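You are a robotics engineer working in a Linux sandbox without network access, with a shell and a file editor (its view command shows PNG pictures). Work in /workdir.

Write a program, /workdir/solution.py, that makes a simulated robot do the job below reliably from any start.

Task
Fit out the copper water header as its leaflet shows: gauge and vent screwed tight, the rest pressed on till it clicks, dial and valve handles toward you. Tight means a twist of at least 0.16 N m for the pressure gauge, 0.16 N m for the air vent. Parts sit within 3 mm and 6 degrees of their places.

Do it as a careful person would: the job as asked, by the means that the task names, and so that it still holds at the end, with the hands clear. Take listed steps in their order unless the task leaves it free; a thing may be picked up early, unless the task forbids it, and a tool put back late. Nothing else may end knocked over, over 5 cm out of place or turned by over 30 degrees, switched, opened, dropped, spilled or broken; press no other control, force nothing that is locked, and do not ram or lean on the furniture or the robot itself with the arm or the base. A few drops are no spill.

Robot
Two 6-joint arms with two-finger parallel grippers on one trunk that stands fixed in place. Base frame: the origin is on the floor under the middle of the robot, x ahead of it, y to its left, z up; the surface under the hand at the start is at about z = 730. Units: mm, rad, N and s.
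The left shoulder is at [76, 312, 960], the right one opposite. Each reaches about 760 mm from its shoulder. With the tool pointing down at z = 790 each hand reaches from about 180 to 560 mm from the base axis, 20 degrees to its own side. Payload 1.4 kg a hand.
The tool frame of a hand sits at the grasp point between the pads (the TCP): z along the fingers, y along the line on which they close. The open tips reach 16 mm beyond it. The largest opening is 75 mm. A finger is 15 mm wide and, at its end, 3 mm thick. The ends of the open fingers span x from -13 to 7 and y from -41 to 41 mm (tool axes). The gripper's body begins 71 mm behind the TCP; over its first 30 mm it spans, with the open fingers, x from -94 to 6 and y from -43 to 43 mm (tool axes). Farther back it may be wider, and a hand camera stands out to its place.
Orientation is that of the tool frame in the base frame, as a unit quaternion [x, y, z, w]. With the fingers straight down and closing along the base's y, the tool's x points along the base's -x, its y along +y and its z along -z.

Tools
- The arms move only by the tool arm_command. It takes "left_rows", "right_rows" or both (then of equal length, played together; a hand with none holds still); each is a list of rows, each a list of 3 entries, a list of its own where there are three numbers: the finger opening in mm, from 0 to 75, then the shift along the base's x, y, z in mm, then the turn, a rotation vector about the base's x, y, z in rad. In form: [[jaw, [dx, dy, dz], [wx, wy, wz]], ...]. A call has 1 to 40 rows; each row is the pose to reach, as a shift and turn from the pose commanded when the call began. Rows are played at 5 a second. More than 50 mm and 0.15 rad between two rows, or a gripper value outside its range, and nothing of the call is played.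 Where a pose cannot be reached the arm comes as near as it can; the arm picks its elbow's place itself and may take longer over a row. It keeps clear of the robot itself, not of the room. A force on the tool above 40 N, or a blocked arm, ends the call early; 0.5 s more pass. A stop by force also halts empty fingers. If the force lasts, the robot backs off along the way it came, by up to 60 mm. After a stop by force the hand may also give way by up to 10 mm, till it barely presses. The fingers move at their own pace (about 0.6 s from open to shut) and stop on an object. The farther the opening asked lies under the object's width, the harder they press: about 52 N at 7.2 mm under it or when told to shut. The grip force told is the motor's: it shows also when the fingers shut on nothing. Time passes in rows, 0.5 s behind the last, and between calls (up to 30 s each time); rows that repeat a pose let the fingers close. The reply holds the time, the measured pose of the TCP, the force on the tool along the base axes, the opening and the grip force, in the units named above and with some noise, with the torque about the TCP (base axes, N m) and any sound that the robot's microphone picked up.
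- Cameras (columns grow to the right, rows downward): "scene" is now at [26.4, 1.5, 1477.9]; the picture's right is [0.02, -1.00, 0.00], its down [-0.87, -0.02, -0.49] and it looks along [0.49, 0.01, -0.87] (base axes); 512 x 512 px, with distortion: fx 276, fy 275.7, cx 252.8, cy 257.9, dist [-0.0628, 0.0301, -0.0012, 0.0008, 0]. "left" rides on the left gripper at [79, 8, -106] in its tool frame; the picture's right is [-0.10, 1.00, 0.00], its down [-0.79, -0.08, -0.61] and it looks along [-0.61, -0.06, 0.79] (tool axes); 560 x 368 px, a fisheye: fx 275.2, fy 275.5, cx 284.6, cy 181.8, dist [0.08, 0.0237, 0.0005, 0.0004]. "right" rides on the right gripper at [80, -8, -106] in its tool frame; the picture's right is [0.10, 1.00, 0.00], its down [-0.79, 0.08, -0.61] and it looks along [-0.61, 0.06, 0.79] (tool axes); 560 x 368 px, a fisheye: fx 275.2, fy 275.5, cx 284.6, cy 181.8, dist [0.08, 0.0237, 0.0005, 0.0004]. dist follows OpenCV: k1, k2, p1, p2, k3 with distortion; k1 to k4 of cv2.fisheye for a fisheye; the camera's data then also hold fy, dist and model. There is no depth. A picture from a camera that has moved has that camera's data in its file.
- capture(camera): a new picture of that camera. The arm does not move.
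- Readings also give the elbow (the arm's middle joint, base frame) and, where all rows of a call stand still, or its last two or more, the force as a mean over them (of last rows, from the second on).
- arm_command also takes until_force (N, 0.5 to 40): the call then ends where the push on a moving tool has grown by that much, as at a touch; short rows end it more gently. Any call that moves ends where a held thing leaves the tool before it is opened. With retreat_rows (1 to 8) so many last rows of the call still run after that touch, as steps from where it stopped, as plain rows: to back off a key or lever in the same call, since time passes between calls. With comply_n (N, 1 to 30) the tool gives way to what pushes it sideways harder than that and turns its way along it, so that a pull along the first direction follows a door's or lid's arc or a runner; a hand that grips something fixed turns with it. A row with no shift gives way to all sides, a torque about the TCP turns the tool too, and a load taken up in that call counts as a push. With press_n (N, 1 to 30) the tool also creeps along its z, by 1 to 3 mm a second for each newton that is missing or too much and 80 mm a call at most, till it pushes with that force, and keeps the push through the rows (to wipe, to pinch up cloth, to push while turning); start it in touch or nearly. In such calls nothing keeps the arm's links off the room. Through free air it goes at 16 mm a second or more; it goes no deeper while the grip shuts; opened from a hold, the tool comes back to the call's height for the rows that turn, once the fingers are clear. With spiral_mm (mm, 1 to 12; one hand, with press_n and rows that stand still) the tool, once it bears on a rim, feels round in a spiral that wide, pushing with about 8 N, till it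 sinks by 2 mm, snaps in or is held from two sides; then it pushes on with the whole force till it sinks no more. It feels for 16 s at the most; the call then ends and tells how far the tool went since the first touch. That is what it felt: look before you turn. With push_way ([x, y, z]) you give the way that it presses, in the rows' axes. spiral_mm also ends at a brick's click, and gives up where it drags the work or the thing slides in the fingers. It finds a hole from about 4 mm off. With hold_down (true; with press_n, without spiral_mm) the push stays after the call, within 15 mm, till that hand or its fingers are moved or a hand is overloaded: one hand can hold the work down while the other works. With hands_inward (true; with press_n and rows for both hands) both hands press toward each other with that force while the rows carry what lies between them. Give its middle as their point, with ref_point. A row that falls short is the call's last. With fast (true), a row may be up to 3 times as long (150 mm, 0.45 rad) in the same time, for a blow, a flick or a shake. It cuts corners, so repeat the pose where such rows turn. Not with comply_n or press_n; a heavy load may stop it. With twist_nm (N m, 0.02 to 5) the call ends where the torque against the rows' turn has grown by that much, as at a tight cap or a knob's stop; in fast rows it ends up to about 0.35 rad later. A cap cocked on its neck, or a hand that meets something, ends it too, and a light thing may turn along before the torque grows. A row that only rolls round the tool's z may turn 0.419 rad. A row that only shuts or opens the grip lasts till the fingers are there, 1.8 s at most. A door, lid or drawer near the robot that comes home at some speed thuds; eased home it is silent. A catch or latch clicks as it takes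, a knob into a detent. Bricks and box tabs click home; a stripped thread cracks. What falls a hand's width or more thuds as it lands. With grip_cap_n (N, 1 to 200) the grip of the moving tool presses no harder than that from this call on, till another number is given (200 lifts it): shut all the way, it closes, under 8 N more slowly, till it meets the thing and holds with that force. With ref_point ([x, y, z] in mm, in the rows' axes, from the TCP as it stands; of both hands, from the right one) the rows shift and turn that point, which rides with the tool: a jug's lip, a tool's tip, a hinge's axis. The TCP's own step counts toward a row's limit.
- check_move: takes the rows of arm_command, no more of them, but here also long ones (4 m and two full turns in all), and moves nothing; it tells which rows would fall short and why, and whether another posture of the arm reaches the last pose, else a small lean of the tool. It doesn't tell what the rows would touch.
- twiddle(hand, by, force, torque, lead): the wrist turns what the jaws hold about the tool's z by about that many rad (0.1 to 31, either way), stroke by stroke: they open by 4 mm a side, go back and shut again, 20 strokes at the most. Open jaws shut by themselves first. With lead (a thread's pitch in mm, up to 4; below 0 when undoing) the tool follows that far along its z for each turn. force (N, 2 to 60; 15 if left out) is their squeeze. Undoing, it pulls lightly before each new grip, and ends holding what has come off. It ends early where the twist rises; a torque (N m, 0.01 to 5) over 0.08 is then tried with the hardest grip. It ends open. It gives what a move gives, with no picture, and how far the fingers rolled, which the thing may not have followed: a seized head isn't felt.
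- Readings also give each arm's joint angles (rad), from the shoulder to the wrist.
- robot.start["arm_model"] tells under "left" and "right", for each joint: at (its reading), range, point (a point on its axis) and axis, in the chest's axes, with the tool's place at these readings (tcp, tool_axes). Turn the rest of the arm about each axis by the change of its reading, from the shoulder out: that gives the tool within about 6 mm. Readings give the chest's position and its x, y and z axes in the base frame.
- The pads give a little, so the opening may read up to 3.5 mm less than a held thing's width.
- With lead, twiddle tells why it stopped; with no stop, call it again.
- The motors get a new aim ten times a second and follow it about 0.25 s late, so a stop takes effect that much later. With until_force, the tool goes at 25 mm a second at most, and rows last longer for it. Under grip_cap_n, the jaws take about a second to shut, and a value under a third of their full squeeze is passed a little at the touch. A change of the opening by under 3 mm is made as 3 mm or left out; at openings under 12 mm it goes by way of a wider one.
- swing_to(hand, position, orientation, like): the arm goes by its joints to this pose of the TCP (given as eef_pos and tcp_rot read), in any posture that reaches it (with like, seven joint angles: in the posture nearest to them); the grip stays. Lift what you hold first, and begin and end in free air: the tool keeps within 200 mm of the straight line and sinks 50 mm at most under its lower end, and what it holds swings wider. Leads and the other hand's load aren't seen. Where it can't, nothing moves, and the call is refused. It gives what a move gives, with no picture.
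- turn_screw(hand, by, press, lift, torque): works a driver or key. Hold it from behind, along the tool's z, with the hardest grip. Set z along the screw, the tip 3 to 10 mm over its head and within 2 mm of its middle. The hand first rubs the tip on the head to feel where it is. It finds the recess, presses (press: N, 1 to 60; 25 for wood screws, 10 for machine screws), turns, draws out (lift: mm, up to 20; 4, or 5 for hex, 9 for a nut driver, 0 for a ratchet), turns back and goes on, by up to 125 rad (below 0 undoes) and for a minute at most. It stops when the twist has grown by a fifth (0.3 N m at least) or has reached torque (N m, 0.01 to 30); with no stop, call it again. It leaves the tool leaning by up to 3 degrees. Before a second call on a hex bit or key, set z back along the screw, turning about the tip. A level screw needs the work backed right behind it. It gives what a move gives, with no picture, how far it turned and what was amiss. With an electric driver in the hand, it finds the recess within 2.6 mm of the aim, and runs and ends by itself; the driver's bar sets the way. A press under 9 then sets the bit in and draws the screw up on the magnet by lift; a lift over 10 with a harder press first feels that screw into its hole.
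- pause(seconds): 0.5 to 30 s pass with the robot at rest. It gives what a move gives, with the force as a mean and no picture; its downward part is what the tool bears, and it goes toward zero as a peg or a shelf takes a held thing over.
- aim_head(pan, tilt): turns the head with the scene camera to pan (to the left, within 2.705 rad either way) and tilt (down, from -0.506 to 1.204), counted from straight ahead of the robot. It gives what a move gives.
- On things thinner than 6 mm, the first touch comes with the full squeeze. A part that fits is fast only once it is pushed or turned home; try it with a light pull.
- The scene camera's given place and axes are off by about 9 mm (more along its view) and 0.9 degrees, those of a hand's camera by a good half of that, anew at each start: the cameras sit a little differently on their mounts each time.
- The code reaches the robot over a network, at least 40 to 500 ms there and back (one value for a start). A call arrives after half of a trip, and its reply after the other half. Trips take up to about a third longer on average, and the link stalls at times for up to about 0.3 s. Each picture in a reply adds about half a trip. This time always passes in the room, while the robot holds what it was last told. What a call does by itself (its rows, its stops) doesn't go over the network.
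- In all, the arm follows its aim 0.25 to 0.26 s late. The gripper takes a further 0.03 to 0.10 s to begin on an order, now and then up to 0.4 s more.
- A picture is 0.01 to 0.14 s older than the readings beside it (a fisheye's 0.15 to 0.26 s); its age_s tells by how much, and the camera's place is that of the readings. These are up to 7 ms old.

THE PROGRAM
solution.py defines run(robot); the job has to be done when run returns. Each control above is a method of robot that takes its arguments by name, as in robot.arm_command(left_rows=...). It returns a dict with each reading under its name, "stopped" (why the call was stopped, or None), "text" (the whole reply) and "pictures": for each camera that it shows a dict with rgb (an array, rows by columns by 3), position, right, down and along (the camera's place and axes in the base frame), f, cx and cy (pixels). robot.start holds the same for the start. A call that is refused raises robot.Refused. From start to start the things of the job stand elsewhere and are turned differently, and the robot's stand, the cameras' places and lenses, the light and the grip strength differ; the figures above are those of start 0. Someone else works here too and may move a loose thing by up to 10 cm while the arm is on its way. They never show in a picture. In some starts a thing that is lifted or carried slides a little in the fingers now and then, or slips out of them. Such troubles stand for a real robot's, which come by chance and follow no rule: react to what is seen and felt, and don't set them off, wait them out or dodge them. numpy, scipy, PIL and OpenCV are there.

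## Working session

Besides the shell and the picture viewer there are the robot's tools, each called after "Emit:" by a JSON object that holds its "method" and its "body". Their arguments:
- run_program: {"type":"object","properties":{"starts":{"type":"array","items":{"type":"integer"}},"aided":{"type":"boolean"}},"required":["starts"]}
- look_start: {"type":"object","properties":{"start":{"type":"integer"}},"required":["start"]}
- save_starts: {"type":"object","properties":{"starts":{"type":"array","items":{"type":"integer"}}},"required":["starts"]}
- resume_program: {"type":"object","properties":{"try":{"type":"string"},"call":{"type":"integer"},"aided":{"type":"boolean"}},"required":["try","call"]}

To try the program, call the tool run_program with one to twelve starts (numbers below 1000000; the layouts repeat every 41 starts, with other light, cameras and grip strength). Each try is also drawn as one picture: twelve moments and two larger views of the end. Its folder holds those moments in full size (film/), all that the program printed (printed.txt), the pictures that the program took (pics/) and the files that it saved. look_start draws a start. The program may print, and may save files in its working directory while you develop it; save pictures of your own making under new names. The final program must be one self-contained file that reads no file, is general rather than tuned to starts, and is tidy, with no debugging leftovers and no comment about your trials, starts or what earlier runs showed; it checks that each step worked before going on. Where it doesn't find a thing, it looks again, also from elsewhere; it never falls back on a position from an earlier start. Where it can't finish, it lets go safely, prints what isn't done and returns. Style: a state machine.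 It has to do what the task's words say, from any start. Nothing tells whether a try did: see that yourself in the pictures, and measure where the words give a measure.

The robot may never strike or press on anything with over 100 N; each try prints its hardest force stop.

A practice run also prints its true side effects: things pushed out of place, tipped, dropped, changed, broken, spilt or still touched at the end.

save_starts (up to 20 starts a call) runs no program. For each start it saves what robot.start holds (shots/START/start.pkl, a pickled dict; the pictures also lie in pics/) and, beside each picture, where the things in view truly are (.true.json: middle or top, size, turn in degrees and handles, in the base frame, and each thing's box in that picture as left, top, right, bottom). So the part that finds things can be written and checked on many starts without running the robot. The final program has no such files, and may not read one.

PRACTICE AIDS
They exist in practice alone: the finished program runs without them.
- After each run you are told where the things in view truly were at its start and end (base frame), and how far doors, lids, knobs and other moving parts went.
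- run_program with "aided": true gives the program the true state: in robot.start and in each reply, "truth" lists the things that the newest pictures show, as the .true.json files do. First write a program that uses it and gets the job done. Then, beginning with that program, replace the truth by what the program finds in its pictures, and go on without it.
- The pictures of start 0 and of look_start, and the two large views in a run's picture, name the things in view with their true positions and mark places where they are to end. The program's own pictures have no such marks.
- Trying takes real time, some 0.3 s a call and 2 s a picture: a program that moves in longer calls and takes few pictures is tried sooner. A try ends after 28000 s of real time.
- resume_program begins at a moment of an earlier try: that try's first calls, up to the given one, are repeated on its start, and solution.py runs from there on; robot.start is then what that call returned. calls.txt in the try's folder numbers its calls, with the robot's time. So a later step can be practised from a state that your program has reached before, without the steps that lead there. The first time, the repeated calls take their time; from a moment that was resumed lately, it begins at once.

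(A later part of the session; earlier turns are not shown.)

```bash
cd /workdir; cat src/g_kinematics.py
```

```text
# --------------------------------------------------------------------------
# The arms: kinematics, their bulk, and paths that keep it clear of the room.
# --------------------------------------------------------------------------

SIGN = {"left": 1, "right": -1}
JOINT_LOW = np.array([-2.583, -1.536, 0.035, -1.536, 0.035, -2.059])
JOINT_HIGH = np.array([3.019, 2.059, 3.054, 1.536, 3.107, 2.059])
UPPER_ARM, FOREARM, FOREARM_KINK = 264.0, np.hypot(245, 60), np.arctan2(60, 245)
WRIST_LINK, HAND_LENGTH, HAND_OFFSET = 74.0, 166.3, 44.0
OPEN = 75.0
CAMERA = np.array([79.0, 0, -106])


def shoulder(side):
    return np.array([60.0, 300.0 * SIGN[side], 960.0])


def links(side, q, stand=np.eye(4)):
    """Frames of the six links and of the tool; q may hold many postures."""
    s, q = SIGN[side], np.asarray(q, float)
    base = stand @ pose(shoulder(side)) @ spin(EZ, -s * q[..., 0])
    upper = base @ pose([20, 0, 0]) @ spin(EY, q[..., 1])
    fore = upper @ pose([0, 0, UPPER_ARM]) @ spin(EY, q[..., 2] - np.pi / 2)
    wrist = fore @ pose([245, 0, 60]) @ spin(EY, q[..., 3])
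    swivel = wrist @ pose([WRIST_LINK, 0, 0]) @ spin(EZ, s * (q[..., 4] - np.pi / 2))
    roll = swivel @ spin(EX, -s * q[..., 5])
    tool = roll @ pose([HAND_LENGTH, 0, -HAND_OFFSET], np.array([-EZ, EY, EX]).T)
    return base, upper, fore, wrist, swivel, roll, tool


def forward(side, q):
    return links(side, q)[-1]


def inverse(side, T, offsets=0):
    """Postures for tool poses, and the room (rad) that each leaves to the nearest limit."""
    s = SIGN[side]
    x, y, z = T[..., :3, 0], T[..., :3, 1], T[..., :3, 2]
    w = T[..., :3, 3] - HAND_LENGTH * z - HAND_OFFSET * x - shoulder(side)
    azimuth = heading(w)
    cos, sin = np.cos(azimuth), np.sin(azimuth)
    pitch = np.arctan2(-z[..., 2], z[..., 0] * cos + z[..., 1] * sin)
    pitch = np.where(pitch < -2, pitch + 2 * np.pi, pitch)
    swivel = np.arcsin(np.clip(z[..., 1] * cos - z[..., 0] * sin, -1, 1))
    out = np.hypot(w[..., 0], w[..., 1]) - 20 - WRIST_LINK * np.cos(pitch)
    up = w[..., 2] + WRIST_LINK * np.sin(pitch)
    span = np.hypot(out, up)
    bend = np.arccos(np.clip((span ** 2 - UPPER_ARM ** 2 - FOREARM ** 2) / (2 * UPPER_ARM * FOREARM), -1, 1))
    lean = np.arctan2(out, up) - np.arctan2(FOREARM * np.sin(bend), UPPER_ARM + FOREARM * np.cos(bend))
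    top = np.stack([np.sin(pitch) * cos, np.sin(pitch) * sin, np.cos(pitch)], -1)
    roll = np.arctan2((top * y).sum(-1), -(top * x).sum(-1))
    elbow = bend + FOREARM_KINK
    q = np.stack([-s * azimuth, lean, elbow, pitch - lean - elbow + np.pi / 2, np.pi / 2 + s * swivel, -s * roll], -1)
    q = q - offsets
    room = np.minimum(q - JOINT_LOW, JOINT_HIGH - q).min(-1)
    room = np.minimum(room, (UPPER_ARM + FOREARM - span) / 150)
    return q, np.minimum(room, 1.25 - np.abs(swivel))


def tool_axes(azimuth, tilt, roll=0.0):
    """The fingers lean by tilt from straight down toward azimuth; with no roll the camera is underneath."""
    down = pose(R=np.diag([-1.0, 1, -1]))
    return spin(EZ, azimuth) @ spin(EY, -np.asarray(tilt)) @ down @ spin(EZ, roll)


class Arm:
    """An arm's true geometry, learnt from its camera: a Kalman filter over what the readings leave out.

    The errors are the shoulder's shift and turn, lasting joint offsets, and the joints' play."""

    LASTING = np.concatenate([[12, 12, 3], np.array([0.4, 0.6, 1.2, 0.5, 1.0, 1.2, 1.5, 1.3, 3.0]) * DEG])
    PLAY = np.array([0.16, 0.12, 0.2, 0.25, 0.2, 0.2]) * DEG

    def __init__(self, side):
        self.side = side
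        self.error, self.spread = np.zeros(18), np.diag(np.concatenate([self.LASTING, self.PLAY]) ** 2)

    def _base(self, error):
        return nudge(error[:3], error[3:6], shoulder(self.side))

    def frames(self, q, error=None):
        error = self.error if error is None else error
        return links(self.side, q + error[6:12] + error[12:], self._base(error))

    def tool(self, q):
        return self.frames(q)[-1]

    def solve(self, T):
        """The joint readings at which the tool truly has these poses, and their room to the limits."""
        return inverse(self.side, inv(self._base(self.error)) @ T, self.error[6:12] + self.error[12:])

    def moved(self, way):
        """The play is partly forgotten when the joints have gone so far."""
        keep = np.concatenate([np.ones(12), np.full(6, max(1 - 20 * way, 0.8) * np.exp(-way / 0.4))])
        self.error = self.error * keep
        self.spread = self.spread * np.outer(keep, keep)
        self.spread[12:, 12:] += np.diag(self.PLAY ** 2 * (1 - keep[12:] ** 2))

    def slope(self, q):
        """How the tool shifts and turns with each error."""
        T = self.tool(q)
        return np.stack([difference(self.frames(q, self.error + 1e-4 * e)[-1], T, T[:3, 3]) / 1e-4
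                         for e in np.eye(18)], 1)

    def doubt(self, q):
        J = self.slope(q)
        return J @ self.spread @ J.T

    def learn(self, q, seen, spread):
        """Take in that the tool is at seen, with this spread; no picture is trusted beyond its own flaws."""
        J, T = self.slope(q), self.tool(q)
        doubt = J @ self.spread @ J.T
        news = np.linalg.inv(spread) - np.linalg.inv(doubt)
        news = news @ np.linalg.inv(np.eye(6) + spread_of(0.5, 0.2 * DEG) @ news)
        gain = self.spread @ J.T @ np.linalg.inv(doubt)
        self.error = self.error + gain @ difference(seen, T, T[:3, 3])
        self.spread = self.spread - gain @ (doubt - np.linalg.inv(np.linalg.inv(doubt) + news)) @ gain.T


# A finger, level by level along the tool's z: its thickness, and how far back it reaches along x.
FINGER_Z = np.array([-59.2, -47.2, -39.2, -31.2, -21.2, -12.2, 2.8, 8.8, 12.8, 14.8])
FINGER_THICK = np.array([24.2, 22.7, 19.1, 15.8, 11.5, 7.7, 4.8, 3.7, 3.0, 2.4])
FINGER_BACK = np.array([-62.0, -51.6, -43.5, -35.8, -30.5, -24.6, -14.9, -9.5, -5.9, -3.9])
FINGER_FRONT, FINGER_TIP = 7.3, 15.5


@lru_cache(8)
def finger_shape(opening):
    """Both fingers, in the tool's frame."""
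    levels = [[[FINGER_FRONT, 0, z], [FINGER_FRONT, thick, z], [back, 0, z], [back, thick / 2, z]]
              for z, thick, back in zip(FINGER_Z, FINGER_THICK, FINGER_BACK)]
    return Shape([Block((np.array(a + b) + [0, opening / 2, 0]) * [1, s, 1], ROBOT)
                  for a, b in zip(levels, levels[1:]) for s in (1, -1)])


@lru_cache(32)
def hand_balls(opening):
    """Balls (x, y, z in the tool's frame, and radius) that cover the hand."""
    balls = []
    for z, r in ((14, 1.4), (9, 1.9), (3, 2.4), (-5, 3), (-14, 4), (-25, 4), (-37, 5), (-52, 7)):
        back, thick = (np.interp(z, FINGER_Z, a) for a in (FINGER_BACK, FINGER_THICK))
        for share in np.linspace(0, 1, 2 + int((-back) / 18)):
            x, outer = back + r + share * (FINGER_FRONT - back - 2 * r), max(thick * (1 + share) / 2 - r, r)
            balls += [[x, s * (opening / 2 + outer), z, r] for s in (1, -1)]
    balls += [[x, s * (opening / 2 + 12), -64, 13] for x in (-84, -64, -44, -24, -5) for s in (1, -1)]
    balls += [[x, y, -80, 20] for x in (-78, -56, -34, -12) for y in (-26, 0, 26)]
    balls += [[-44, 0, z, 34] for z in (-110, -140, -175)]
    balls += [[x, 0, -124, 12] for x in (0, 20, 40, 60)] + [[85, y, -116, 20] for y in (-8, 8)]
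    return np.array(balls, float)


LINK_BALLS = {1: np.array([[0, 0, z, 52] for z in (130, 200, 264)], float),
              2: np.array([[x, 0, 55, 48] for x in (0, 60, 120, 180, 245)], float),
              3: np.array([[35, 0, 0, 42], [66, 0, 50, 46], [66, 0, 72, 46]], float)}


def body_gap(side, q, opening):
    """How far the hand stays outside the zone that the robot keeps free round its plate, arm bases and upper arm."""
    frames, balls = links(side, q), hand_balls(round(opening))
    balls = balls[(balls[:, 3] > 10) | (np.arange(len(balls)) % 4 < 2)]
    p, r = apply(frames[-1], balls[:, :3]), balls[:, 3] - 10 * (balls[:, 0] > 10)
    plate = np.hypot(np.maximum(np.maximum(p[..., 0] - 178, np.abs(p[..., 1]) - 450), 0),
                     np.maximum(np.abs(p[..., 2] - 828) - 38, 0))
    bases = np.hypot(np.maximum(np.hypot(p[..., 0] - 60, np.abs(p[..., 1]) - 300) - 75, 0),
                     np.maximum(p[..., 2] - 1000, 0) * (p[..., 1] * SIGN[side] > 0))
    p = apply(inv(frames[1]), p)
    upper = np.linalg.norm(p - EZ * np.clip(p[..., 2:], 0, UPPER_ARM), axis=-1) - 60
    return (np.minimum(np.minimum(plate, bases), upper) - r).min(-1)


class Room:
    """What an arm has to keep clear of: the bench, the robot itself and some things."""

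    REACH = 30.0

    def __init__(self, things, bench=None):
        self.solids, self.bench = [], bench
        for thing in things:
            for solid in thing.shape.solids:
                points = solid.corners if isinstance(solid, Block) else solid.outline(EX * 1e4, 6)[0]
                points = apply(thing.pose, points)
                self.solids.append((solid, inv(thing.pose).astype(np.float32), points.min(0), points.max(0)))

    def gaps(self, centres, radii):
        """The free space between balls and the things, up to REACH."""
        points = centres.reshape(-1, 3).astype(np.float32)
        r = np.broadcast_to(radii, centres.shape[:-1]).ravel().astype(np.float32)
        gap = np.full(len(r), self.REACH, np.float32)
        x, y, z = np.ascontiguousarray(points.T)
        bottom, wide = z - r - self.REACH, r + self.REACH
        for solid, back, low, high in self.solids:
            near = np.flatnonzero(bottom < high[2])
            for c, lo, hi in ((y, low[1], high[1]), (x, low[0], high[0])):
                near = near[np.abs(c[near] - np.float32((lo + hi) / 2)) < np.float32((hi - lo) / 2) + wide[near]]
            if len(near):
                gap[near] = np.minimum(gap[near], solid.distance(apply(back, points[near])) - r[near])
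        return gap.reshape(centres.shape[:-1])

    def clearance(self, arm, q, opening, load=np.empty((0, 4))):
        """The least gap between the room and the arm in postures q; load: balls that the hand carries.

        Bulky parts are known less well and count as nearer; the fingertips may come close to the bench."""
        frames = arm.frames(q)
        balls = [(frames[-1], np.vstack([hand_balls(round(opening)), load]))]
        balls += [(frames[i], b) for i, b in LINK_BALLS.items()]
        centres = np.concatenate([apply(T, b[:, :3]) for T, b in balls], -2)
        radii = np.concatenate([b[:, 3] for _, b in balls])
        above = centres[..., 2] - BENCH_Z - radii
        above = above + 4 * ((radii < 2.5) & (above > 1.5))
        gap = (np.minimum(self.gaps(centres, radii), above) - np.where(radii > 10, 3, 0)).min(-1)
        if len(load) and self.bench is not None:
            gap = np.minimum(gap, self.inset(frames[-1][..., :3, 3]) + 15)
        body = body_gap(arm.side, q, opening)
        return np.minimum(gap, body + np.clip(3 * body, 0, 10))

    def inset(self, points):
        """How far inside the bench's edges the points lie."""
        p = apply(inv(self.bench), points)[..., :2]
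        return np.minimum(p - BENCH_LOW, BENCH_HIGH - p).min(-1)


def between(side, q0, q1, spacing):
    """Postures from q0 (left out) to q1 such that the hand goes about spacing mm from one to the next."""
    T = forward(side, np.linspace(q0, q1, 9))
    way = np.linalg.norm(np.diff(T[:, :3, 3], axis=0), axis=1).max()
    swing = np.linalg.norm(rotvec_of(inv(T[:-1]) @ T[1:]), axis=1).max()
    return np.linspace(q0, q1, 2 + int(8 * max(way, 310 * swing) / spacing))[1:]


def plan_path(arm, room, q0, q1, opening, load=np.empty((0, 4)), margin=18.0):
    """Postures to pass from q0 to q1, or None.  Near its ends the path may be as tight as they are."""
    ends = np.array([q0, q1])
    tight, places = room.clearance(arm, ends, opening, load), arm.tool(ends)

    def free(a, b):
        qs = between(arm.side, a, b, 18)
        T = arm.tool(qs)[:, None]
        away = np.linalg.norm(T[..., :3, 3] - places[:, :3, 3], axis=-1)
        away = away + 60 * np.linalg.norm(rotvec_of(inv(places) @ T), axis=-1)
        need = np.minimum((tight - 2 + 0.15 * away).min(1), margin)
        return (room.clearance(arm, qs, opening, load) >= need).all()

    if free(q0, q1):
        return [q1]
    rng = np.random.default_rng(1)
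    lifted = [arm.solve(raised(places, up) @ pose([0, 0, -back]))
              for up, back in ((50, 0), (0, 60), (60, 50), (120, 0), (100, 100), (0, 140), (180, 60))]
    near = np.vstack([q[ok > 0.02] for q, ok in lifted])
    share = rng.random((500, 1))
    wide = q0 * share + q1 * (1 - share) + rng.normal(size=(500, 6)) * [0.25, 0.35, 0.35, 0.35, 0.25, 0.3]
    wide[:, 1] -= 0.25
    back, ok = arm.solve(arm.tool(wide))
    vias = np.vstack([near, wide[(ok > 0.04) & (np.abs(back - wide).max(1) < 0.01)]])
    vias = vias[room.clearance(arm, vias, opening, load) > margin]
    weight = np.array([2.0, 2.0, 1.6, 1.0, 0.8, 0.6])

    def length(a, b):
        return np.linalg.norm((a - b) * weight, axis=-1)

    starts, goals = [], []
    for via in vias[np.argsort(length(vias, q0) + length(vias, q1))][:90]:
        leaves, arrives = free(q0, via), free(via, q1)
        if leaves and arrives:
            return [via, q1]
        pairs = [(via, b) for b in goals[:4]] if leaves else [(a, via) for a in starts[:4]] if arrives else []
        for a, b in pairs:
            if free(a, b):
                return [a, b, q1]
        starts += [via] * bool(leaves)
        goals += [via] * bool(arrives)
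    return None
```

```bash
cd /workdir; cat src/h_grasps.py src/i_hands.py
```

```text
# --------------------------------------------------------------------------
# Grasps, and the hand-overs by way of the bench that bring a part to its place.
# --------------------------------------------------------------------------

def circle(count):
    return np.arange(count) * 2 * np.pi / count


def lying(height, roll=0.0):
    """A part on its side, with its axis along x at this height."""
    return pose([0, 0, height]) @ spin(EY, np.pi / 2) @ spin(EZ, roll)


class Kind:
    """A kind of part: its shape, how it rests, and the tool's poses in its frame that hold it.

    A hold is (frame, azimuths, width, pad): the pad's point (x, z) goes to the frame's origin, and the
    fingers close across the frame's z.  Plain holds serve for all; makeshifts only fetch a part.
    The entry is how far above its place the part first meets what takes it."""

    def __init__(self, name, shape, length, entry, rests, holds, makeshifts):
        self.name, self.shape, self.entry = name, shape, entry
        self.threaded, self.round = name in ("vent", "gauge"), name in ("vent", "cap", "pipe")
        self.twins = spin(EZ, circle(32 if self.round else 1))
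        self.middle = np.array([0, 0, length / 2])
        self.rests = np.array([pose(-apply(T, self.middle) * [1, 1, 0]) @ T for T in [np.eye(4)] + rests])
        points, found = shape.surface(1.5)[0].astype(np.float32), []
        for plain, group in ((True, holds), (False, makeshifts)):
            for frame, azimuths, width, (x, z) in group:
                for G in frame @ tool_axes(*grid(azimuths, circle(48 if plain else 96))) @ pose([-x, 0, -z]):
                    contact = self._contact(apply(inv(G).astype(np.float32), points), width)
                    if contact > (10 if plain else 6):
                        found.append((G, width, plain, 4 / contact + (0 if plain else 1 + max(z - 9, 0) / 2)))
        self.grasps, self.widths, self.plain, self.flaws = map(np.array, zip(*found))

    @staticmethod
    def _contact(points, width):
        """The length along which the pads bear on the part, or 0 if anything else is in their way."""
        x, y, z = points[:, 0], np.abs(points[:, 1]), points[:, 2]
        inset = np.minimum(np.minimum(FINGER_TIP - z, FINGER_FRONT - x), x - np.interp(z, FINGER_Z, FINGER_BACK))
        bearing = points[(inset > 0) & (y > width / 2 - 1.5) & (z > -12)]
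        if len(bearing) < 6 or z.min() < -54 or (y[inset > -2] > width / 2 + 0.5).any():
            return 0.0
        return np.hypot(np.ptp(bearing[:, 0]), np.ptp(bearing[:, 2]))

    def load(self, grasp):
        """Balls in the tool's frame that cover the part."""
        points = apply(inv(grasp), self.shape.surface(8)[0])
        return np.column_stack([points, np.full(len(points), 0.5)])

    def awkwardness(self, grasps):
        """What it costs to set the part on with these grasps: the hand is to be steep and to see its lower end."""
        lean = angle_between(grasps[:, :3, 2], -EZ)
        sight = angle_between(apply(grasps, CAMERA) - self.middle, EZ)
        costs = lean ** 2 / 2 + 6 * (lean > 49 * DEG) + 2.5 * np.maximum(45 * DEG - sight, 0)
        return np.where((sight > 24 * DEG) & (lean < 80 * DEG), costs, np.inf)

    def turned(self, rest, count):
        """A rest in so many headings, or in one if they are all alike."""
        return spin(EZ, circle(1 if self.round and abs(rest[2, 2]) > 0.9 else count)) @ rest


@lru_cache(None)
def kind_of(name):
    def at(height, axis=EZ):
        return pose([0, 0, height], frame_along(axis, EZ if axis is EX else EX))

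    def inverted(length):
        return pose([0, 0, length]) @ spin(EY, np.pi)

    deep, tip, shallow, edge = (-2.0, -2.0), (1.7, 8.5), (1.7, 10.5), (1.7, 12.0)
    one = [0.0]
    if name == "valve":
        ends = pose([0, 0, 32]) @ spin(EX, np.pi / 2)
        return Kind(name, valve_shape(RED), 64, 21, [lying(13, 67.5 * DEG), lying(13, -67.5 * DEG), inverted(64)],
                    [(at(5), circle(16), 26, tip), (at(58.5), circle(16), 26, tip), (at(55), circle(16), 26, deep)],
                    [(at(z), circle(32), 26, pad) for z in (4, 60) for pad in (shallow, edge)]
                    + [(ends, one, 64, pad) for pad in (tip, (1.7, 14.0), (1.7, 18.0))])
    if name == "cap":
        return Kind(name, cap_shape(), 30, 21, [lying(13), inverted(30)], [(at(z), one, 26, tip) for z in (15, 19)],
                    [(at(z), one, 26, pad) for z in (15, 24) for pad in (tip, edge)])
    if name == "pipe":
        return Kind(name, pipe_shape(RED), 90, 22, [lying(7.7)],
                    [(at(z), one, 15.5, pad) for z in (60, 76) for pad in (shallow, deep)],
                    [(at(z), one, 15.5, edge) for z in (15, 45, 75)])
    if name == "vent":
        return Kind(name, vent_shape(), 72, 10, [lying(16)], [(at(46), one, 31.8, pad) for pad in ((1.7, 6.0), deep)],
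                    [(at(z), one, 31.8, pad) for z in (33, 54) for pad in (tip, shallow)]
                    + [(at(z), one, 20.5, pad) for z in (10, 14) for pad in (tip, shallow)])
    case, faces = pose([0, 0, 51], frame_along(EX, EZ)), [np.pi / 2, -np.pi / 2]
    return Kind(name, gauge_shape(), 75, 10, [lying(11), lying(11, np.pi)],
                [(at(51), [0, np.pi], 47.8, pad) for pad in (shallow, (0.0, 5.0))] + [(at(57), faces, 22, (0.0, 2.0))],
                [(case, circle(32), 47.8, pad) for pad in (shallow, (1.7, 15.0), (1.7, 19.0))]
                + [(at(51), faces, 22, (1.7, z)) for z in (10, 25)]
                + [(at(z), circle(16), 20.5, pad) for z in (11, 16) for pad in (tip, shallow)])


def jaw_for(width, snug=False):
    """The opening with which the fingers pass over a part."""
    return min(width + (7 if snug else 13), OPEN)


def tool_costs(arm, room, T, jaw, lift=30, slack=0.0):
    """What it costs to stand at the tool poses T and to rise from them by lift; inf where it can't be done."""
    costs = np.full(len(T), np.inf)
    lowest = apply(T, [[85, 0, -116], [-78, 0, -80]])[..., 2].min(-1)
    k = np.flatnonzero((T[:, 2, 2] < 0.2 + slack / 20) & (np.abs(T[:, 2, 1]) < 0.6) & (lowest > BENCH_Z + 23 - slack))
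    (q, ok), (high, ok_high) = arm.solve(T[k]), arm.solve(raised(T[k], lift))
    ok = np.minimum(ok, ok_high) + slack / 100
    good = (ok > 0.025) & (np.abs(q - high).max(-1) < 1)
    k, q, high, ok = k[good], q[good], high[good], ok[good]
    for some in np.array_split(np.arange(len(k)), len(k) // 1500 + 1) if len(k) else ():
        gap = room.clearance(arm, q[some], jaw) + slack
        near = (gap > 0.5) & (T[k[some], 0, 3] < 400)
        gap[near] = np.minimum(gap[near], 10 * (body_gap(arm.side, high[some[near]], jaw) + slack))
        costs[k[some]] = np.where(gap > 0.5, 4 / (np.abs(gap) + 0.5) + 0.05 / ok[some], np.inf)
    return costs + 4 * np.abs(T[:, 2, 1])


def hold_costs(arm, room, kind, poses, grasps, jaws, lift=30, slack=0.0):
    """For the part at each pose and each grasp: the cost, and the tool's pose (a round part offers many)."""
    T = (poses[:, None] @ kind.twins)[:, :, None] @ grasps
    costs = np.full(T.shape[:3], np.inf)
    for jaw in set(jaws):
        k = jaws == jaw
        costs[:, :, k] = tool_costs(arm, room, T[:, :, k].reshape(-1, 4, 4), jaw, lift, slack).reshape(-1, T.shape[1], k.sum())
    best = costs.argmin(1)
    return costs.min(1), np.take_along_axis(T, best[:, None, :, None, None], 1)[:, 0]


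def kind_costs(arm, room, kind, poses, chosen, lift=30, snug=False):
    """hold_costs for some of the kind's own grasps, with their flaws."""
    jaws = np.array([jaw_for(width, snug) for width in kind.widths[chosen]])
    costs, tools = hold_costs(arm, room, kind, poses, kind.grasps[chosen], jaws, lift)
    return costs + kind.flaws[chosen] + 2 * snug, tools


class Route:
    """The carries that bring a part to its place, by way of rests on the bench where need be.

    With no place to go to yet (an errand), the part has to be put down on a steady rest."""

    def __init__(self, arms, room, kind, place, spots, errand=False):
        self.arms, self.room, self.kind, self.place, self.spots, self.errand = arms, room, kind, place, spots, errand
        rests = np.vstack([kind.turned(rest, 16) for rest in kind.rests if rest[2, 2] > -0.9])
        self.rests = (pose(spots)[:, None] @ rests).reshape(-1, 4, 4)
        upright = self.rests[:, 2, 2] > 0.9
        self.tolls = 1.5 + 1.0 * (kind.round & ~upright)
        self.shaky = upright & (kind.name not in ("valve", "cap"))
        self.table = {side: np.full((len(self.rests), len(kind.grasps)), np.nan, np.float32) for side in arms}
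        awkward = np.where(kind.plain, kind.awkwardness(kind.grasps), np.inf)
        usable, self.finals, self.levels = np.isfinite(awkward), {}, []
        for side, arm in arms.items():
            self.finals[side] = awkward.copy()
            self.finals[side][usable] += kind_costs(arm, room, kind, place[None], usable, kind.entry + 24)[0][0]

    def _costs(self, side, rows, columns):
        """The table of each rest's cost for each grasp, worked out as far as it is asked for."""
        rows, columns, table = np.flatnonzero(rows), np.flatnonzero(columns), self.table[side]
        unknown = np.isnan(table[np.ix_(rows, columns)])
        rows, columns = rows[unknown.any(1)], columns[unknown.any(0)]
        count = min(len(rows), len(rows) * len(columns) * len(self.kind.twins) // 40000 + 1)
        for some in np.array_split(rows, count) if len(rows) else ():
            table[np.ix_(some, columns)] = kind_costs(self.arms[side], self.room, self.kind, self.rests[some], columns)[0]
        return np.nan_to_num(table, nan=np.inf, posinf=np.inf)

    def _remaining(self, depth):
        """For each rest, the cost of going on from it with at most so many more put-downs."""
        while len(self.levels) <= depth:
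            ahead = dict(self.finals)
            for side in self.arms if self.levels else ():
                onward = self._costs(side, np.isfinite(self.levels[-1]), self.kind.plain) + self.levels[-1][:, None]
                ahead[side] = np.minimum(ahead[side], onward.min(0))
            self.levels.append(self.tolls + np.min(
                [(self._costs(s, self.tolls > 0, np.isfinite(ahead[s])) + ahead[s]).min(1) for s in self.arms], 0))
        return np.where(self.errand & self.shaky, np.inf, self.levels[depth])

    def first(self, picks):
        """Given each arm's cost of each grasp: the best route's cost, and the arm and grasp that begin it."""
        totals = {side: picks[side] + (np.inf if self.errand else self.finals[side]) for side in self.arms}
        for depth in range(3 if len(self.rests) else 0):
            if min(t.min() for t in totals.values()) < (5, 9, np.inf)[depth]:
                break
            left = self._remaining(depth)
            for side in self.arms:
                onward = self._costs(side, np.isfinite(left), np.isfinite(picks[side])) + left[:, None]
                totals[side] = np.minimum(totals[side], picks[side] + onward.min(0))
        side = min(totals, key=lambda s: totals[s].min())
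        return totals[side].min(), side, totals[side].argmin()

    def goal(self, side, grasp, jaw, may_set_on):
        """Where the part, as it is held now, goes next: its pose there, and whether that is its place."""
        def costs_at(poses, lift=30):
            costs, tools = hold_costs(self.arms[side], self.room, self.kind, poses, grasp[None], np.array([jaw]), lift, 2)
            return costs[:, 0], tools[:, 0] @ inv(grasp)

        options = []
        if may_set_on and not self.errand:
            costs, poses = costs_at(self.place[None], self.kind.entry + 24)
            options.append((costs[0] + self.kind.awkwardness(grasp[None])[0], poses[0], True))
        if len(self.rests) and (self.levels or not options or not np.isfinite(options[0][0])):
            costs, poses = costs_at(self.rests)
            costs = costs + np.minimum(self._remaining(max(len(self.levels) - 1, 0)), 30 + 9 * self.shaky)
            options.append((costs.min(), poses[costs.argmin()], False))
            # If it fits no rest, it is laid down as flat as the hand can bring it.
            T = tool_axes(*grid(circle(12), np.arange(-30, 91, 15) * DEG)) @ inv(grasp)
            T = pose(-apply(T, self.kind.middle) * [1, 1, 0]) @ T
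            T = pose(np.outer(-apply(T, self.kind.shape.surface(4)[0])[..., 2].min(1), EZ)) @ T
            T = (pose(self.spots)[:, None] @ T).reshape(-1, 4, 4)
            costs = tool_costs(self.arms[side], self.room, T @ grasp, jaw) + 40 + (apply(T, self.kind.middle)[:, 2] - BENCH_Z)
            options.append((costs.min(), T[costs.argmin()], False))
        cost, goal, final = min(options, key=lambda option: option[0], default=(np.inf, None, False))
        return (goal, final) if np.isfinite(cost) else (None, False)


def turning_tool(centre, azimuth, lean):
    """The tool with which a threaded part is turned, its pads at centre."""
    return pose(centre) @ tool_axes(azimuth, lean) @ pose([0, 0, -2])


def stroke_range(arm, room, centre, jaw):
    """The cost, the tool's lean and its first and last azimuth for the best clockwise strokes round an upright axis."""
    azimuths, best = heading(centre - shoulder(arm.side)) + np.arange(120, -121, -4) * DEG, (np.inf, 0, 0, 0)
    for lean in np.arange(0, 57, 7) * DEG:
        q, ok = arm.solve(turning_tool(centre, azimuths, lean))
        ok = np.minimum(ok, arm.solve(turning_tool(centre + 8 * EZ, azimuths, lean))[1])
        good = np.concatenate([[0], (ok > 0.06) & (room.clearance(arm, q, jaw) > 4), [0]])
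        for first, end in np.flatnonzero(np.diff(good)).reshape(-1, 2):
            span = azimuths[first] - azimuths[end - 1]
            if span > 91 * DEG:
                wanted = (184 if span > 183 * DEG else 92) * DEG
                middle = (azimuths[first] + azimuths[end - 1]) / 2
                best = min(best, (np.pi / wanted + 3 * lean - 0.3 * span, lean, middle + wanted / 2, middle - wanted / 2))
    return best
# --------------------------------------------------------------------------
# A hand: its moves, its grip and its camera.
# --------------------------------------------------------------------------

PARKED = np.array([-1.65, -0.1, 1.75, 1.3, np.pi / 2, 0.0])
NO_LOAD = np.empty((0, 4))


class Trouble(Exception):
    """A step didn't work out; the text tells how."""


class Hand:
    """Poses here are true ones, as far as the arm's geometry is known, unless they are called readings."""

    def __init__(self, robot, side):
        self.robot, self.side, self.arm = robot, side, Arm(side)
        self.q = self.part = self.grasp = self.taken = None
        self.clicked, self.sure = False, 0.0
        self.read(robot.start)
        self.aim, self.jaw = self.reading, min(self.width, OPEN)
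        mount = inv(self.reading) @ stated_pose(robot.start["pictures"][side])
        self.fingers = Thing(finger_shape(self.width), inv(mount), spread_of(4.5, 0.4 * DEG))

    def read(self, reply):
        side, before = self.side, self.q
        axes = forward(side, np.delete(reply[side + "_joint angles"], 2))[:3, :3]
        self.reading = pose(reply[side + "_eef_pos"], axes)
        self.q = inverse(side, self.reading)[0]
        self.width = reply[side + "_grip_width"]
        self.force, self.moment = np.array(reply[side + "_force"]), np.array(reply[side + "_moment"])
        self.clicked |= any(sound in str(reply.get("heard")) for sound in ("snap", "click"))
        if before is not None:
            self.arm.moved(np.abs(self.q - before).max())

    @property
    def tool(self):
        return self.arm.tool(self.q)

    @property
    def mount(self):
        return inv(self.fingers.pose)

    @property
    def load(self):
        return self.part.kind.load(self.grasp) if self.part else NO_LOAD

    def play(self, readings, **options):
        """Sends the tool through these pose readings; tells whether it got to the last one without a stop."""
        readings = np.vstack([line(a, b, 46, 0.14) for a, b in zip([self.aim, *readings], readings)])
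        while len(readings):
            moves = difference(readings[:40], self.aim, self.aim[:3, 3])
            count = max(1, int(np.cumprod(np.linalg.norm(moves[:, 3:], axis=1) < 2.6).sum()))
            rows = [[float(self.jaw), m[:3].tolist(), m[3:].tolist()] for m in moves[:count]]
            reply = self.robot.arm_command(**{self.side + "_rows": rows}, **options)
            self.read(reply)
            stopped = reply["stopped"] or any("out of reach" in key for key in reply)
            self.aim, readings = self.reading if stopped else readings[count - 1], readings[count:]
            if self.part and self.jaw == 0 and self.width < 6:
                raise Trouble("the %s slipped out of the fingers" % self.part.name)
            if stopped:
                return False
        return True

    def push(self, move, centre=None):
        """Moves the aim by a [shift, turn], wherever the tool has got to."""
        centre = self.aim[:3, 3] if centre is None else centre + self.reading[:3, 3] - self.tool[:3, 3]
        return self.play(np.array([nudge(move[:3], move[3:], centre) @ self.aim] * 2))

    def relax(self):
        self.play(np.array([*line(self.aim, self.reading, 8, 0.05), self.reading]))

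    def readings_for(self, poses):
        q, room = self.arm.solve(poses)
        if room.min() < -0.01:
            raise Trouble("a pose is out of the %s arm's reach" % self.side)
        return forward(self.side, q)

    def glide(self, goal, step=12.0):
        """Goes straight to a pose, so many mm a row; the aim keeps its lead over the friction."""
        readings = self.readings_for(np.array([*line(self.tool, goal, step, step / 200), goal]))
        lead = difference(self.aim, self.reading, self.reading[:3, 3])
        readings[:, :3, 3] += np.clip(lead[:3], -4, 4)
        readings[:, :3, :3] = turn(np.clip(lead[3:], -0.02, 0.02)) @ readings[:, :3, :3]
        if not self.play(readings):
            raise Trouble("the %s hand was stopped" % self.side)

    def settle(self, goal, tolerance=0.5):
        """Pulls the aim past the joints' friction till the readings put the tool at the goal."""
        for _ in range(4):
            move = difference(goal, self.tool, self.tool[:3, 3])
            lead = np.linalg.norm(self.aim[:3, 3] + move[:3] - self.reading[:3, 3])
            if np.linalg.norm(move[:3]) < tolerance or lead > 7:
                break
            self.push(move)

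    def sink(self, steps):
        """Lowers the aim by these steps, and holds the tool on its plumb line meanwhile."""
        start = self.tool
        for step in steps:
            drift = difference(start, self.tool, self.tool[:3, 3])
            if not self.push(np.array([*np.clip(0.8 * drift[:2], -1.2, 1.2), -step, *(0.5 * drift[3:])])):
                raise Trouble("the %s hand was stopped" % self.side)

    def dither(self, radius):
        """Rubs the tool round in a widening spiral and comes back to its middle."""
        share = np.sqrt(np.arange(1, 25) / 24)
        shifts = radius * share[:, None] * (turn(np.outer(6 * np.pi * share, EZ)) @ EX)
        if not self.play(np.array([*(pose(shifts) @ self.aim), self.aim])):
            raise Trouble("the %s hand was stopped" % self.side)

    def stroke(self, poses, torque=None):
        """Runs through the poses of a stroke; tells whether it ended before the torque had grown by so much."""
        whole = self.play(self.readings_for(poses)[[*range(len(poses)), -1]], **({"twist_nm": torque} if torque else {}))
        if not (whole or torque):
            raise Trouble("the %s hand was stopped" % self.side)
        return whole

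    def drop(self, room):
        """How far the tool can sink with its load."""
        depths = np.arange(2, 300, 2)
        q, ok = self.arm.solve(pose(np.outer(-depths, EZ)) @ self.tool)
        return 2 * np.cumprod((ok > 0) & (room.clearance(self.arm, q, self.width, self.load) > 1)).sum()

    def travel(self, room, goal, jaw=None):
        """Goes to a posture, or a pose, by a free way, and sets the opening on it."""
        q = goal if goal.ndim == 1 else inverse(self.side, self.readings_for(goal))[0]
        jaw = self.jaw if jaw is None else jaw
        opening = self.width if self.part else max(jaw, self.jaw)
        for margin in (18, 9, 4):
            corners = plan_path(self.arm, room, self.q, q, opening, self.load, margin)
            if corners:
                break
        else:
            raise Trouble("no free way was found for the %s arm" % self.side)
        legs = [between(self.side, a, b, 36) for a, b in zip([self.q] + corners, corners)]
        self.jaw = jaw
        if not self.play(forward(self.side, np.vstack(legs + [q] * 2))):
            raise Trouble("the %s arm was stopped on its way" % self.side)

    def way_out(self, room, start, jaw):
        """The best straight way, up to 45 mm long, on which the open fingers leave a pose or come to it."""
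        back, steps = -start[:3, 2], np.array([7, 15, 28, 45])
        ways = unit(np.array([back + EZ, back, EZ, back + start[:3, 0], EZ + start[:3, 0] / 2, EZ - start[:3, 0] / 2]))
        q, ok = self.arm.solve(pose(ways[:, None] * steps[:, None]) @ start)
        gaps = np.minimum.accumulate(np.where(ok > 0.01, room.clearance(self.arm, q, jaw), -99), 1)[:, 2:]
        way, length = np.unravel_index(np.argmax(np.minimum(gaps, 3) + [0, 1.5]), gaps.shape)
        return ways[way] * steps[2 + length], gaps[way, length]

    def grip(self, jaw):
        self.jaw = jaw
        self.play(np.array([self.aim] * 2))

    def view(self):
        """A new picture at the pose that the readings give it; open fingers tell how the camera sits."""
        view = View(self.robot.capture(camera=self.side)["pictures"][self.side], np.eye(4))
        fingers = self.fingers
        fingers.shape = finger_shape(round(self.width, 1))
        if not self.part and self.width > 55 and fingers.spread[0, 0] > 0.02:
            reaches = (24, 16, 10, 6, 3, 2, 2) if fingers.spread[0, 0] > 4 else (3, 2)
            fingers.spread = refine([view], [fingers], [fingers], reaches)[0] + spread_of(0.1, 0.03 * DEG)
        view.pose, view.spread, view.pivot = self.tool @ self.mount, self.arm.doubt(self.q), fingers.pose[:3, 3]
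        view.riders = [Thing(fingers.shape, fingers.pose)]
        if self.part:
            view.riders.append(Thing(self.part.shape, fingers.pose @ inv(self.grasp)))
        return view
```

```bash
cd /workdir; cat src/j_workplace.py
```

```text
# --------------------------------------------------------------------------
# The workplace: what is known of it, and the looks that keep this up to date.
# --------------------------------------------------------------------------

VALVES = {"orange": (ORANGE, -75), "white": (WHITE, -25), "blue": (BLUE, 75), "red": (RED, 125)}
RACK_HOLES = pose([[x, 285, 6] for x in (-95, -45, 5, 55)])
FIRM = spread_of(0.01, 1e-4)


class Part(Thing):
    """A part of the kit: the materials that give it away, its step on the leaflet and its place on the header.

    It has no pose while it isn't known where it is.  It is seated once it sits on its place, fitted once it is fast."""

    def __init__(self, name, shape, keys, step, y, z, base=None):
        super().__init__(shape, None)
        self.name, self.kind, self.keys, self.step, self.base = name, kind_of(name.split()[-1]), keys, step, base
        self.place, self.last = pose([0, y, z]) @ spin(EZ, np.pi), None
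        self.seated = self.fitted = self.clicked = False
        self.turned, self.efforts, self.searches = 0.0, 0, 0
        self.shunned = []

    def lay(self, T, spread):
        """Takes this pose; if it is near one of the part's rests, the part is taken to lie just so on the bench."""
        if self.kind.name == "pipe" and T[2, 2] < -0.5:
            T = T @ pose(2 * self.kind.middle) @ spin(EX, np.pi)
        middle = apply(T, self.kind.middle)
        for rest in self.kind.rests:
            up = rest[2, :3]
            if self.kind.round:
                up = np.append(unit(T[2, :2]) * np.hypot(*up[:2]), up[2])
            rise = BENCH_Z + apply(rest, self.kind.middle)[2] - middle[2]
            if angle_between(up, T[2, :3]) < 5 * DEG and abs(rise) < 2.5:
                T = nudge(rise * EZ, np.cross(T[:3, :3] @ up, EZ), middle) @ T
                spread = np.linalg.inv(np.linalg.inv(spread) + np.diag(np.array([0, 0, 2, 60, 60, 0]) ** 2))
        self.pose, self.spread = T, spread

    def lose(self):
        self.last = self.last if self.pose is None else self.centre
        self.pose, self.seated, self.fitted, self.clicked, self.turned = None, False, False, False, 0.0

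    def motion(self, start, end):
        """The motion from one of its poses to another; a round part's spin about its axis is left out."""
        if not self.kind.round:
            return end @ inv(start)
        middle = apply(start, self.kind.middle)
        swing = unit(np.cross(start[:3, 2], end[:3, 2])) * angle_between(start[:3, 2], end[:3, 2])
        return nudge(apply(end, self.kind.middle) - middle, swing, middle)

    def miss(self, T, goal):
        """The [shift of its lower end, turn] that brings the part from T to a goal."""
        return difference(self.motion(T, goal) @ T, T, T[:3, 3])


def kit():
    """The parts in the order of the leaflet's steps."""
    valves = [Part(c + " valve", valve_shape(key), [key], 3, y, 60) for c, (key, y) in VALVES.items()]
    pipes = [Part(c + " pipe", pipe_shape(key), [key], 4, y, 102, valve)
             for (c, (key, y)), valve in zip(VALVES.items(), valves)]
    return [Part("pressure gauge", gauge_shape(), [BLACK, DIAL], 1, 190, 55),
            Part("air vent", vent_shape(), [BRASS], 1, -190, 55),
            Part("outer stop cap", cap_shape(), [BRASS], 2, -125, 60),
            Part("inner stop cap", cap_shape(), [BRASS], 2, 25, 60)] + valves + pipes


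class Workplace:
    """The header is the anchor: once found it stays put, and the arms' errors take up the rest."""

    def __init__(self, robot):
        self.robot = robot
        self.hands = {side: Hand(robot, side) for side in SIGN}
        self.parts, self.fixed = kit(), [Thing(PLATE, np.eye(4))]
        self.header = self.leaflet = None

    def place(self, part):
        return self.header.pose @ part.place

    def scene(self, without=None):
        held = [hand.part for hand in self.hands.values()]
        return self.fixed + [p for p in self.parts if p.pose is not None and p is not without and p not in held]

    def room(self, without=None, more=()):
        if self.header is None:
            return Room(self.fixed)
        return Room([*self.scene(without)[1:], Thing(OTHER_KIT, self.header.pose), *more], self.header.pose)

    def take(self, side):
        """A hand to work with, once the other one is out of its way."""
        for hand in self.hands.values():
            if hand.side != side and np.abs(hand.q - PARKED).max() > 0.1:
                hand.travel(self.room(), PARKED)
        return self.hands[side]

    def spots(self, room, count=5):
        """Free places on the bench before the header that the arms reach well."""
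        x, y = grid(np.arange(-165, -70, 15), np.arange(-260, 241, 20))
        points = apply(self.header.pose, np.stack([x, y, 0 * x + 15], 1))
        free = room.gaps(points, 45.0)
        strain = np.stack([np.abs(np.linalg.norm((points - shoulder(s))[:, :2], axis=1) - 400) for s in SIGN], 1)
        costs, spots = np.where(free > 0, strain.min(1) + 0.4 * strain.max(1) - 4 * free, np.inf), []
        while len(spots) < count and np.isfinite(costs.min()):
            spots.append(points[costs.argmin()] - 15 * EZ)
            costs[np.linalg.norm(points - points[costs.argmin()], axis=1) < 75] = np.inf
        return np.reshape(spots, (-1, 3))

    # ---- the fixed things

    def head_view(self, pan, tilt=0.95):
        self.robot.aim_head(pan=float(pan), tilt=tilt)
        picture = self.robot.capture(camera="scene")["pictures"]["scene"]
        return View(picture, stated_pose(picture), spread_of(6, 0.6 * DEG))

    def spot_header(self, view):
        """The header as a head picture shows it, or None."""
        copper = (view.shares[..., COPPER] > 128).astype(np.uint8)
        count, blobs = cv2.connectedComponents(cv2.dilate(copper, np.ones((7, 7))))
        sizes = np.bincount(blobs[copper > 0], minlength=count)
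        for blob in [b for b in np.argsort(-sizes)[:3] if sizes[b] > 150]:
            points = view.on_level(np.argwhere((blobs == blob) & (copper > 0))[:, ::-1], BENCH_Z + 45)[:, :2]
            middle = points.mean(0)
            across = np.linalg.eigh(np.cov(points.T))[1][:, 0]
            T = pose([*middle, BENCH_Z]) @ spin(EZ, heading(across * np.sign(across @ middle)))
            T = search(lambda poses, k: view.match(HEADER, poses, 7, 8 / (k + 1)), T, T[:3, 3],
                       spread_of([10, 30, 0.01], [1e-4, 1e-4, 2 * DEG], T))[0]
            header = Thing(HEADER, T, spread_of([20, 20, 0.01], [1e-4, 1e-4, 3 * DEG]))
            refine([view], [header], [header, view], (3, 2, 2))
            share, area = view.agreement([header], header)
            if share > 0.6 and area > 9000:
                return header
        return None

    def anchor(self, header, view):
        """Settles the header and its surroundings; the leaflet stands somewhere behind it."""
        header.spread = FIRM
        x, y, yaw = grid(np.arange(100, 300, 15), np.arange(-280, 260, 15), np.arange(-20, 21, 5) * DEG)
        poses = header.pose @ pose(np.stack([x, y, 0 * x], 1)) @ spin(EZ, yaw)
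        self.header, self.leaflet = header, Thing(LEAFLET, poses[view.match(LEAFLET, poses, 24, 10).argmax()])
        self.fixed += [header, Thing(TIMBER, header.pose), self.leaflet]
        self.fit_leaflet([view], (8, 5, 3, 2))

    def fit_leaflet(self, views, reaches):
        self.leaflet.spread = spread_of([12, 12, 0.01], [1e-4, 1e-4, 4 * DEG])
        refine(views, self.scene(), [self.leaflet], reaches)
        self.leaflet.spread = None

    # ---- looks with a hand's camera

    def look(self, hand, target=None, strained=False):
        """Takes a picture and corrects the arm, the held part and the loose parts in sight by it.

        A strained arm bends, so nothing is learnt about it then."""
        view, scene = hand.view(), self.scene()
        view.spread = view.spread + strained * spread_of(3, 0.8 * DEG)
        sighted = [p for p in scene if p in self.parts and view.lens.inside(view.pixels(p.centre), -30)]
        sighted.sort(key=lambda p: (p is not target, np.linalg.norm(p.centre - view.eye)))
        loose = [p for p in sighted if not p.fitted][:4]
        expected = [thing.pose for thing in [view] + loose]

        def score(poses, k):
            return sum(view.match(t.shape, expected[0] @ inv(poses) @ t.pose, 8, 9 / (k + 1))
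                       for t in [self.header, *sighted])

        for wide in (np.trace(view.spread[3:, 3:]) > (1.2 * DEG) ** 2, True):
            for thing, T in zip([view] + loose, expected):
                thing.pose = T
            if wide:
                view.expect([])
                view.pose = search(score, view.pose, view.centre, 1.5 * view.spread + spread_of(2, DEG), 200, 7, 8)[0]
            spreads = refine([view], scene, [view] + loose, (7, 4, 3, 2, 2), expected)
            sure, length = np.array([support(view, scene, t) for t in [self.header] + sighted[:1]]).T
            view.sure = sure @ length / (length.sum() + 1)
            if wide or view.sure > 0.55:
                break
        if not strained:
            hand.arm.learn(hand.q, view.pose @ inv(hand.mount), spreads[0])
        for part, spread in zip(loose, spreads[1:]):
            part.spread = spread + spread_of(0.5, 0.5 * DEG)
        if hand.part:
            self.fit_load(hand, view, scene)
        if view.sure > 0.4 or target:
            self.confirm([p for p in sighted if not p.seated], view, target)
        return view

    def fit_load(self, hand, view, scene):
        """Finds how the held part sits in the fingers; it may have slid along the pads or swung between them."""
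        part, tool, view.riders = hand.part, view.pose @ inv(hand.mount), view.riders[:1]
        lever = np.eye(6)
        lever[:3, 3:] = np.cross(apply(tool @ inv(hand.taken), part.shape.centre) - tool[:3, 3], np.eye(3))

        def fit(start, expected, slide, swing):
            own = spread_of(0.01, [1e-4, 1e-4, 3 * DEG], expected)
            load = Thing(part.shape, start, lever @ spread_of([slide, 0.4, slide], [DEG, swing, DEG], tool) @ lever.T + own)
            refine([view], scene + [load], [load], (4, 3, 2, 2), [expected])
            return support(view, scene + [load], load)[0], load.pose

        sure, T = fit(tool @ inv(hand.grasp), tool @ inv(hand.taken), 0.8, 1.5 * DEG)
        if sure < 0.6:
            view.expect(scene)
            wide = spread_of([5, 0.5, 5], [2 * DEG, 12 * DEG, 2 * DEG], tool) + spread_of(0.01, [1e-4, 1e-4, 8 * DEG], T)
            slid = search(lambda poses, k: view.match(part.shape, poses, 3.5, 4 / (k + 1)), T, tool[:3, 3], wide, pull=3)[0]
            surer, slid = fit(slid, slid, 3, 6 * DEG)
            if surer > max(sure + 0.2, 0.55):
                sure, T, hand.taken = surer, slid, inv(slid) @ tool
        part.pose, hand.grasp, hand.sure = T, inv(T) @ tool, sure

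    def confirm(self, parts, view, target):
        """Parts that the picture doesn't show where they were are looked for nearby."""
        scene, gone = self.scene(), []
        for part in parts:
            share, area = view.agreement(scene, part)
            if part is target:
                gone += [part] * bool(share < 0.6 or support(view, scene, part)[0] < 0.5)
            elif area > 400 and share < 0.25 and np.linalg.norm(part.centre - view.eye) < 400:
                gone.append(part)
        for part in gone:
            part.lose()
        for part in gone:
            self.find(part, [view], part.last, 130)

    def vantage(self, hand, room, target, distance, used):
        """The cost and the posture of the best look at a point; eyes used before are shunned."""
        arm, ahead = hand.arm, heading(target - shoulder(hand.side))
        azimuth, tilt, roll, aim, far = grid(ahead + np.arange(-3, 4) * 0.35, np.arange(-30, 41, 10) * DEG,
                                             [-1.2, -0.6, 0, 0.6, 1.2], np.array([16, 28]) * DEG, [0.85, 1, 1.25])
        T = tool_axes(azimuth, tilt, roll)
        ray = (T[:, :3, :3] @ np.stack([-np.sin(aim), 0 * aim, np.cos(aim)], 1)[..., None])[..., 0]
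        eye = target - ray * (far * distance)[:, None]
        T[:, :3, 3] = eye - T[:, :3, :3] @ hand.mount[:3, 3]
        q, ok = arm.solve(T)
        cost = 2 * angle_between(ray, -EZ) ** 2 + 3 * np.abs(far - 1) + 0.5 * np.abs(roll) + 0.02 / np.abs(ok)
        cost += 0.3 * np.abs(azimuth - ahead) + 0.3 * np.abs(q - hand.q).max(1)
        cost += sum(3 * np.exp(-(angle_between(eye - target, e - target) / 0.4) ** 2) for e in used)
        k = np.flatnonzero((ok > 0.05) & (T[:, 2, 3] > BENCH_Z + 100))
        k = k[np.argsort(cost[k])[:300]]
        k = k[room.clearance(arm, q[k], OPEN) > 22] if len(k) else k
        for i in k[:30]:
            if cast(self.fixed, eye[i], ray[i:i + 1])[0][0] > far[i] * distance - 30:
                return cost[i], q[i]
        return np.inf, None

    def look_at(self, target, used=(), sides=tuple(SIGN), distance=290.0):
        """The views, one or none, of a point by whichever hand can look at it best."""
        room = self.room()
        options = {side: self.vantage(self.hands[side], room, target, distance, used) for side in sides}
        side = min(sides, key=lambda s: options[s][0])
        if options[side][1] is None:
            return []
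        hand = self.take(side)
        hand.travel(room, options[side][1], OPEN)
        return [self.look(hand)]

    def sweep(self, used=()):
        """Views of the whole bench round the header."""
        views = []
        for side, sign in SIGN.items():
            for x, y in ((0, 60), (-140, 90), (-140, 270), (90, 270), (110, 90)):
                views += self.look_at(apply(self.header.pose, [x, sign * y, 15]), used, (side,) if x == 0 else tuple(SIGN))
        return views

    # ---- finding loose parts

    def clues(self, part, views, near, radius):
        """A few points near which the pictures show the part's materials."""
        x, y = np.arange(BENCH_LOW[0] - 12, 270, 6.0), np.arange(BENCH_LOW[1] - 12, 380, 6.0)
        found = []
        for height in (15, 45):
            points = apply(self.header.pose, np.stack(grid(x, y, [height]), 1))
            total, weight = np.zeros(len(points)), 1.0
            for view in views:
                local = apply(inv(view.pose), points)
                votes = [view.votes(local, key, 7) for key in part.keys]
                _, seen, far = votes[0]
                closeness = np.minimum(300 / far, 1.5) * seen
                total, weight = total + closeness * sum(np.maximum(v[0] + 0.3, 0) for v in votes), weight + closeness
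            total = total / weight * (near is None or np.linalg.norm((points - near)[:, :2], axis=1) < radius)
            peaks = total == cv2.dilate(total.reshape(len(x), len(y)), np.ones((7, 7))).ravel()
            found += [(total[i] * (1 if height < 20 else 0.8), points[i]) for i in np.flatnonzero(peaks & (total > 0.05))]
        clues = []
        for _, point in sorted(found, key=lambda f: -f[0]):
            if all(np.linalg.norm((point - c)[:2]) > 30 for c in clues):
                clues.append(point)
        rack = [apply(self.header.pose, [-20, 285, 45])] if part.kind.name == "pipe" else []
        return rack + clues[:5]

    def guesses(self, part, clue, odd):
        """Groups of poses to try near a clue: the part's usual rests, or any odd way of lying."""
        shape, kind = part.shape, part.kind
        if odd:
            groups = np.split(pose(R=Rotation.random(480, 1).as_matrix()), 4)
        else:
            groups = [half for rest in kind.rests for half in np.array_split(kind.turned(rest, 20), 2) if len(half)]
        shifts = pose(np.stack(grid(*[np.arange(-2, 3) * (11 if odd else 9)] * 2, [0]), 1) + [*clue[:2], BENCH_Z])
        for i, T in enumerate(groups):
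            lowest = apply(T, shape.surface(5)[0])[..., 2].min(1)
            T = pose(-apply(T, shape.centre) * [1, 1, 0] + np.outer((14 * (i == 3) - lowest) * odd, EZ)) @ T
            yield (shifts[:, None] @ T).reshape(-1, 4, 4)
        if kind.name == "pipe" and not odd:
            yield self.header.pose @ RACK_HOLES

    def polish(self, part, views, room, T, spread):
        """The part fitted to the pictures from a first guess, and its score."""
        shape, scene = part.shape, self.scene(part)
        points = shape.surface(7)[0]

        def score(poses, k):
            p = apply(poses, points)
            gap = np.minimum(room.gaps(p, 0.0), p[..., 2] - BENCH_Z).min(1)
            gap = gap * (np.linalg.norm(poses[:, None, :3, 3] - (self.header.pose @ RACK_HOLES)[:, :3, 3], axis=2).min(1) > 6)
            votes = sum(v.match(shape, poses, 5 if k < 3 else 3.5, 4 / (k + 1)) for v in views)
            return votes / len(views) - 25 * np.maximum(np.abs(gap - 0.5) - 2, 0)

        thing = Thing(shape, search(score, T, apply(T, shape.centre), spread, 70, 5, 2)[0], spread)
        thing.spread = refine(views, scene + [thing], [thing], (3, 2, 2))[0] + spread_of(1, 1.5 * DEG)
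        return score(thing.pose[None], 6)[0], thing

    def find(self, part, views, near=None, radius=170.0):
        """Looks for a lost part in some pictures, anywhere or near a point, and tells whether it is there."""
        scene, room, options = self.scene(), self.room(), []
        flat, loose = spread_of([4, 4, 0.4], np.array([1, 1, 8]) * DEG), spread_of(4, 12 * DEG)
        for view in views:
            view.expect(scene)
        for clue in self.clues(part, views, near, radius):
            seeing = [v for v in views if v.votes(apply(inv(v.pose), clue[None]), 0, 7)[1][0]
                      and v.lens.inside(v.pixels(clue), 15) and lookup(v.shares, v.pixels(clue), ROBOT) < 0.5]
            seeing = sorted(seeing, key=lambda v: np.linalg.norm(v.eye - clue))[:3]

            def best_of(groups, count):
                scores = [sum(v.match(part.shape, poses, 8, 4) for v in seeing) for poses in groups]
                ranked = sorted(zip(scores, groups), key=lambda pair: -pair[0].max())
                return [poses[s.argmax()] for s, poses in ranked[:count] if s.max() > 0]

            def quality(thing):
                edges = np.array([support(v, scene + [thing], thing) for v in seeing])
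                faces = np.array([v.agreement(scene + [thing], thing) for v in seeing])
                return min(edges.prod(1).sum() / (edges[:, 1].sum() + 10), faces.prod(1).sum() / (faces[:, 1].sum() + 50))

            starts = best_of(list(self.guesses(part, clue, False)), 4) if seeing else []
            if not starts:
                continue
            value, thing = max((self.polish(part, seeing, room, T, flat) for T in starts), key=lambda fit: fit[0])
            starts = [thing.pose]
            if quality(thing) < 0.8:
                starts += best_of(list(self.guesses(part, clue, True)), 3)
            fits = [self.polish(part, seeing, room, T, loose) for T in starts]
            value, thing = max(fits + [(1.04 * value, thing)], key=lambda fit: fit[0])
            options.append((quality(thing), thing))
            if options[-1][0] > 0.75:
                break
        for view in views:
            view.expect(None)
        part.quality, thing = max(options, key=lambda option: option[0], default=(0, None))
        if part.quality > 0.5:
            part.lay(thing.pose, thing.spread)
        return part.pose is not None
```

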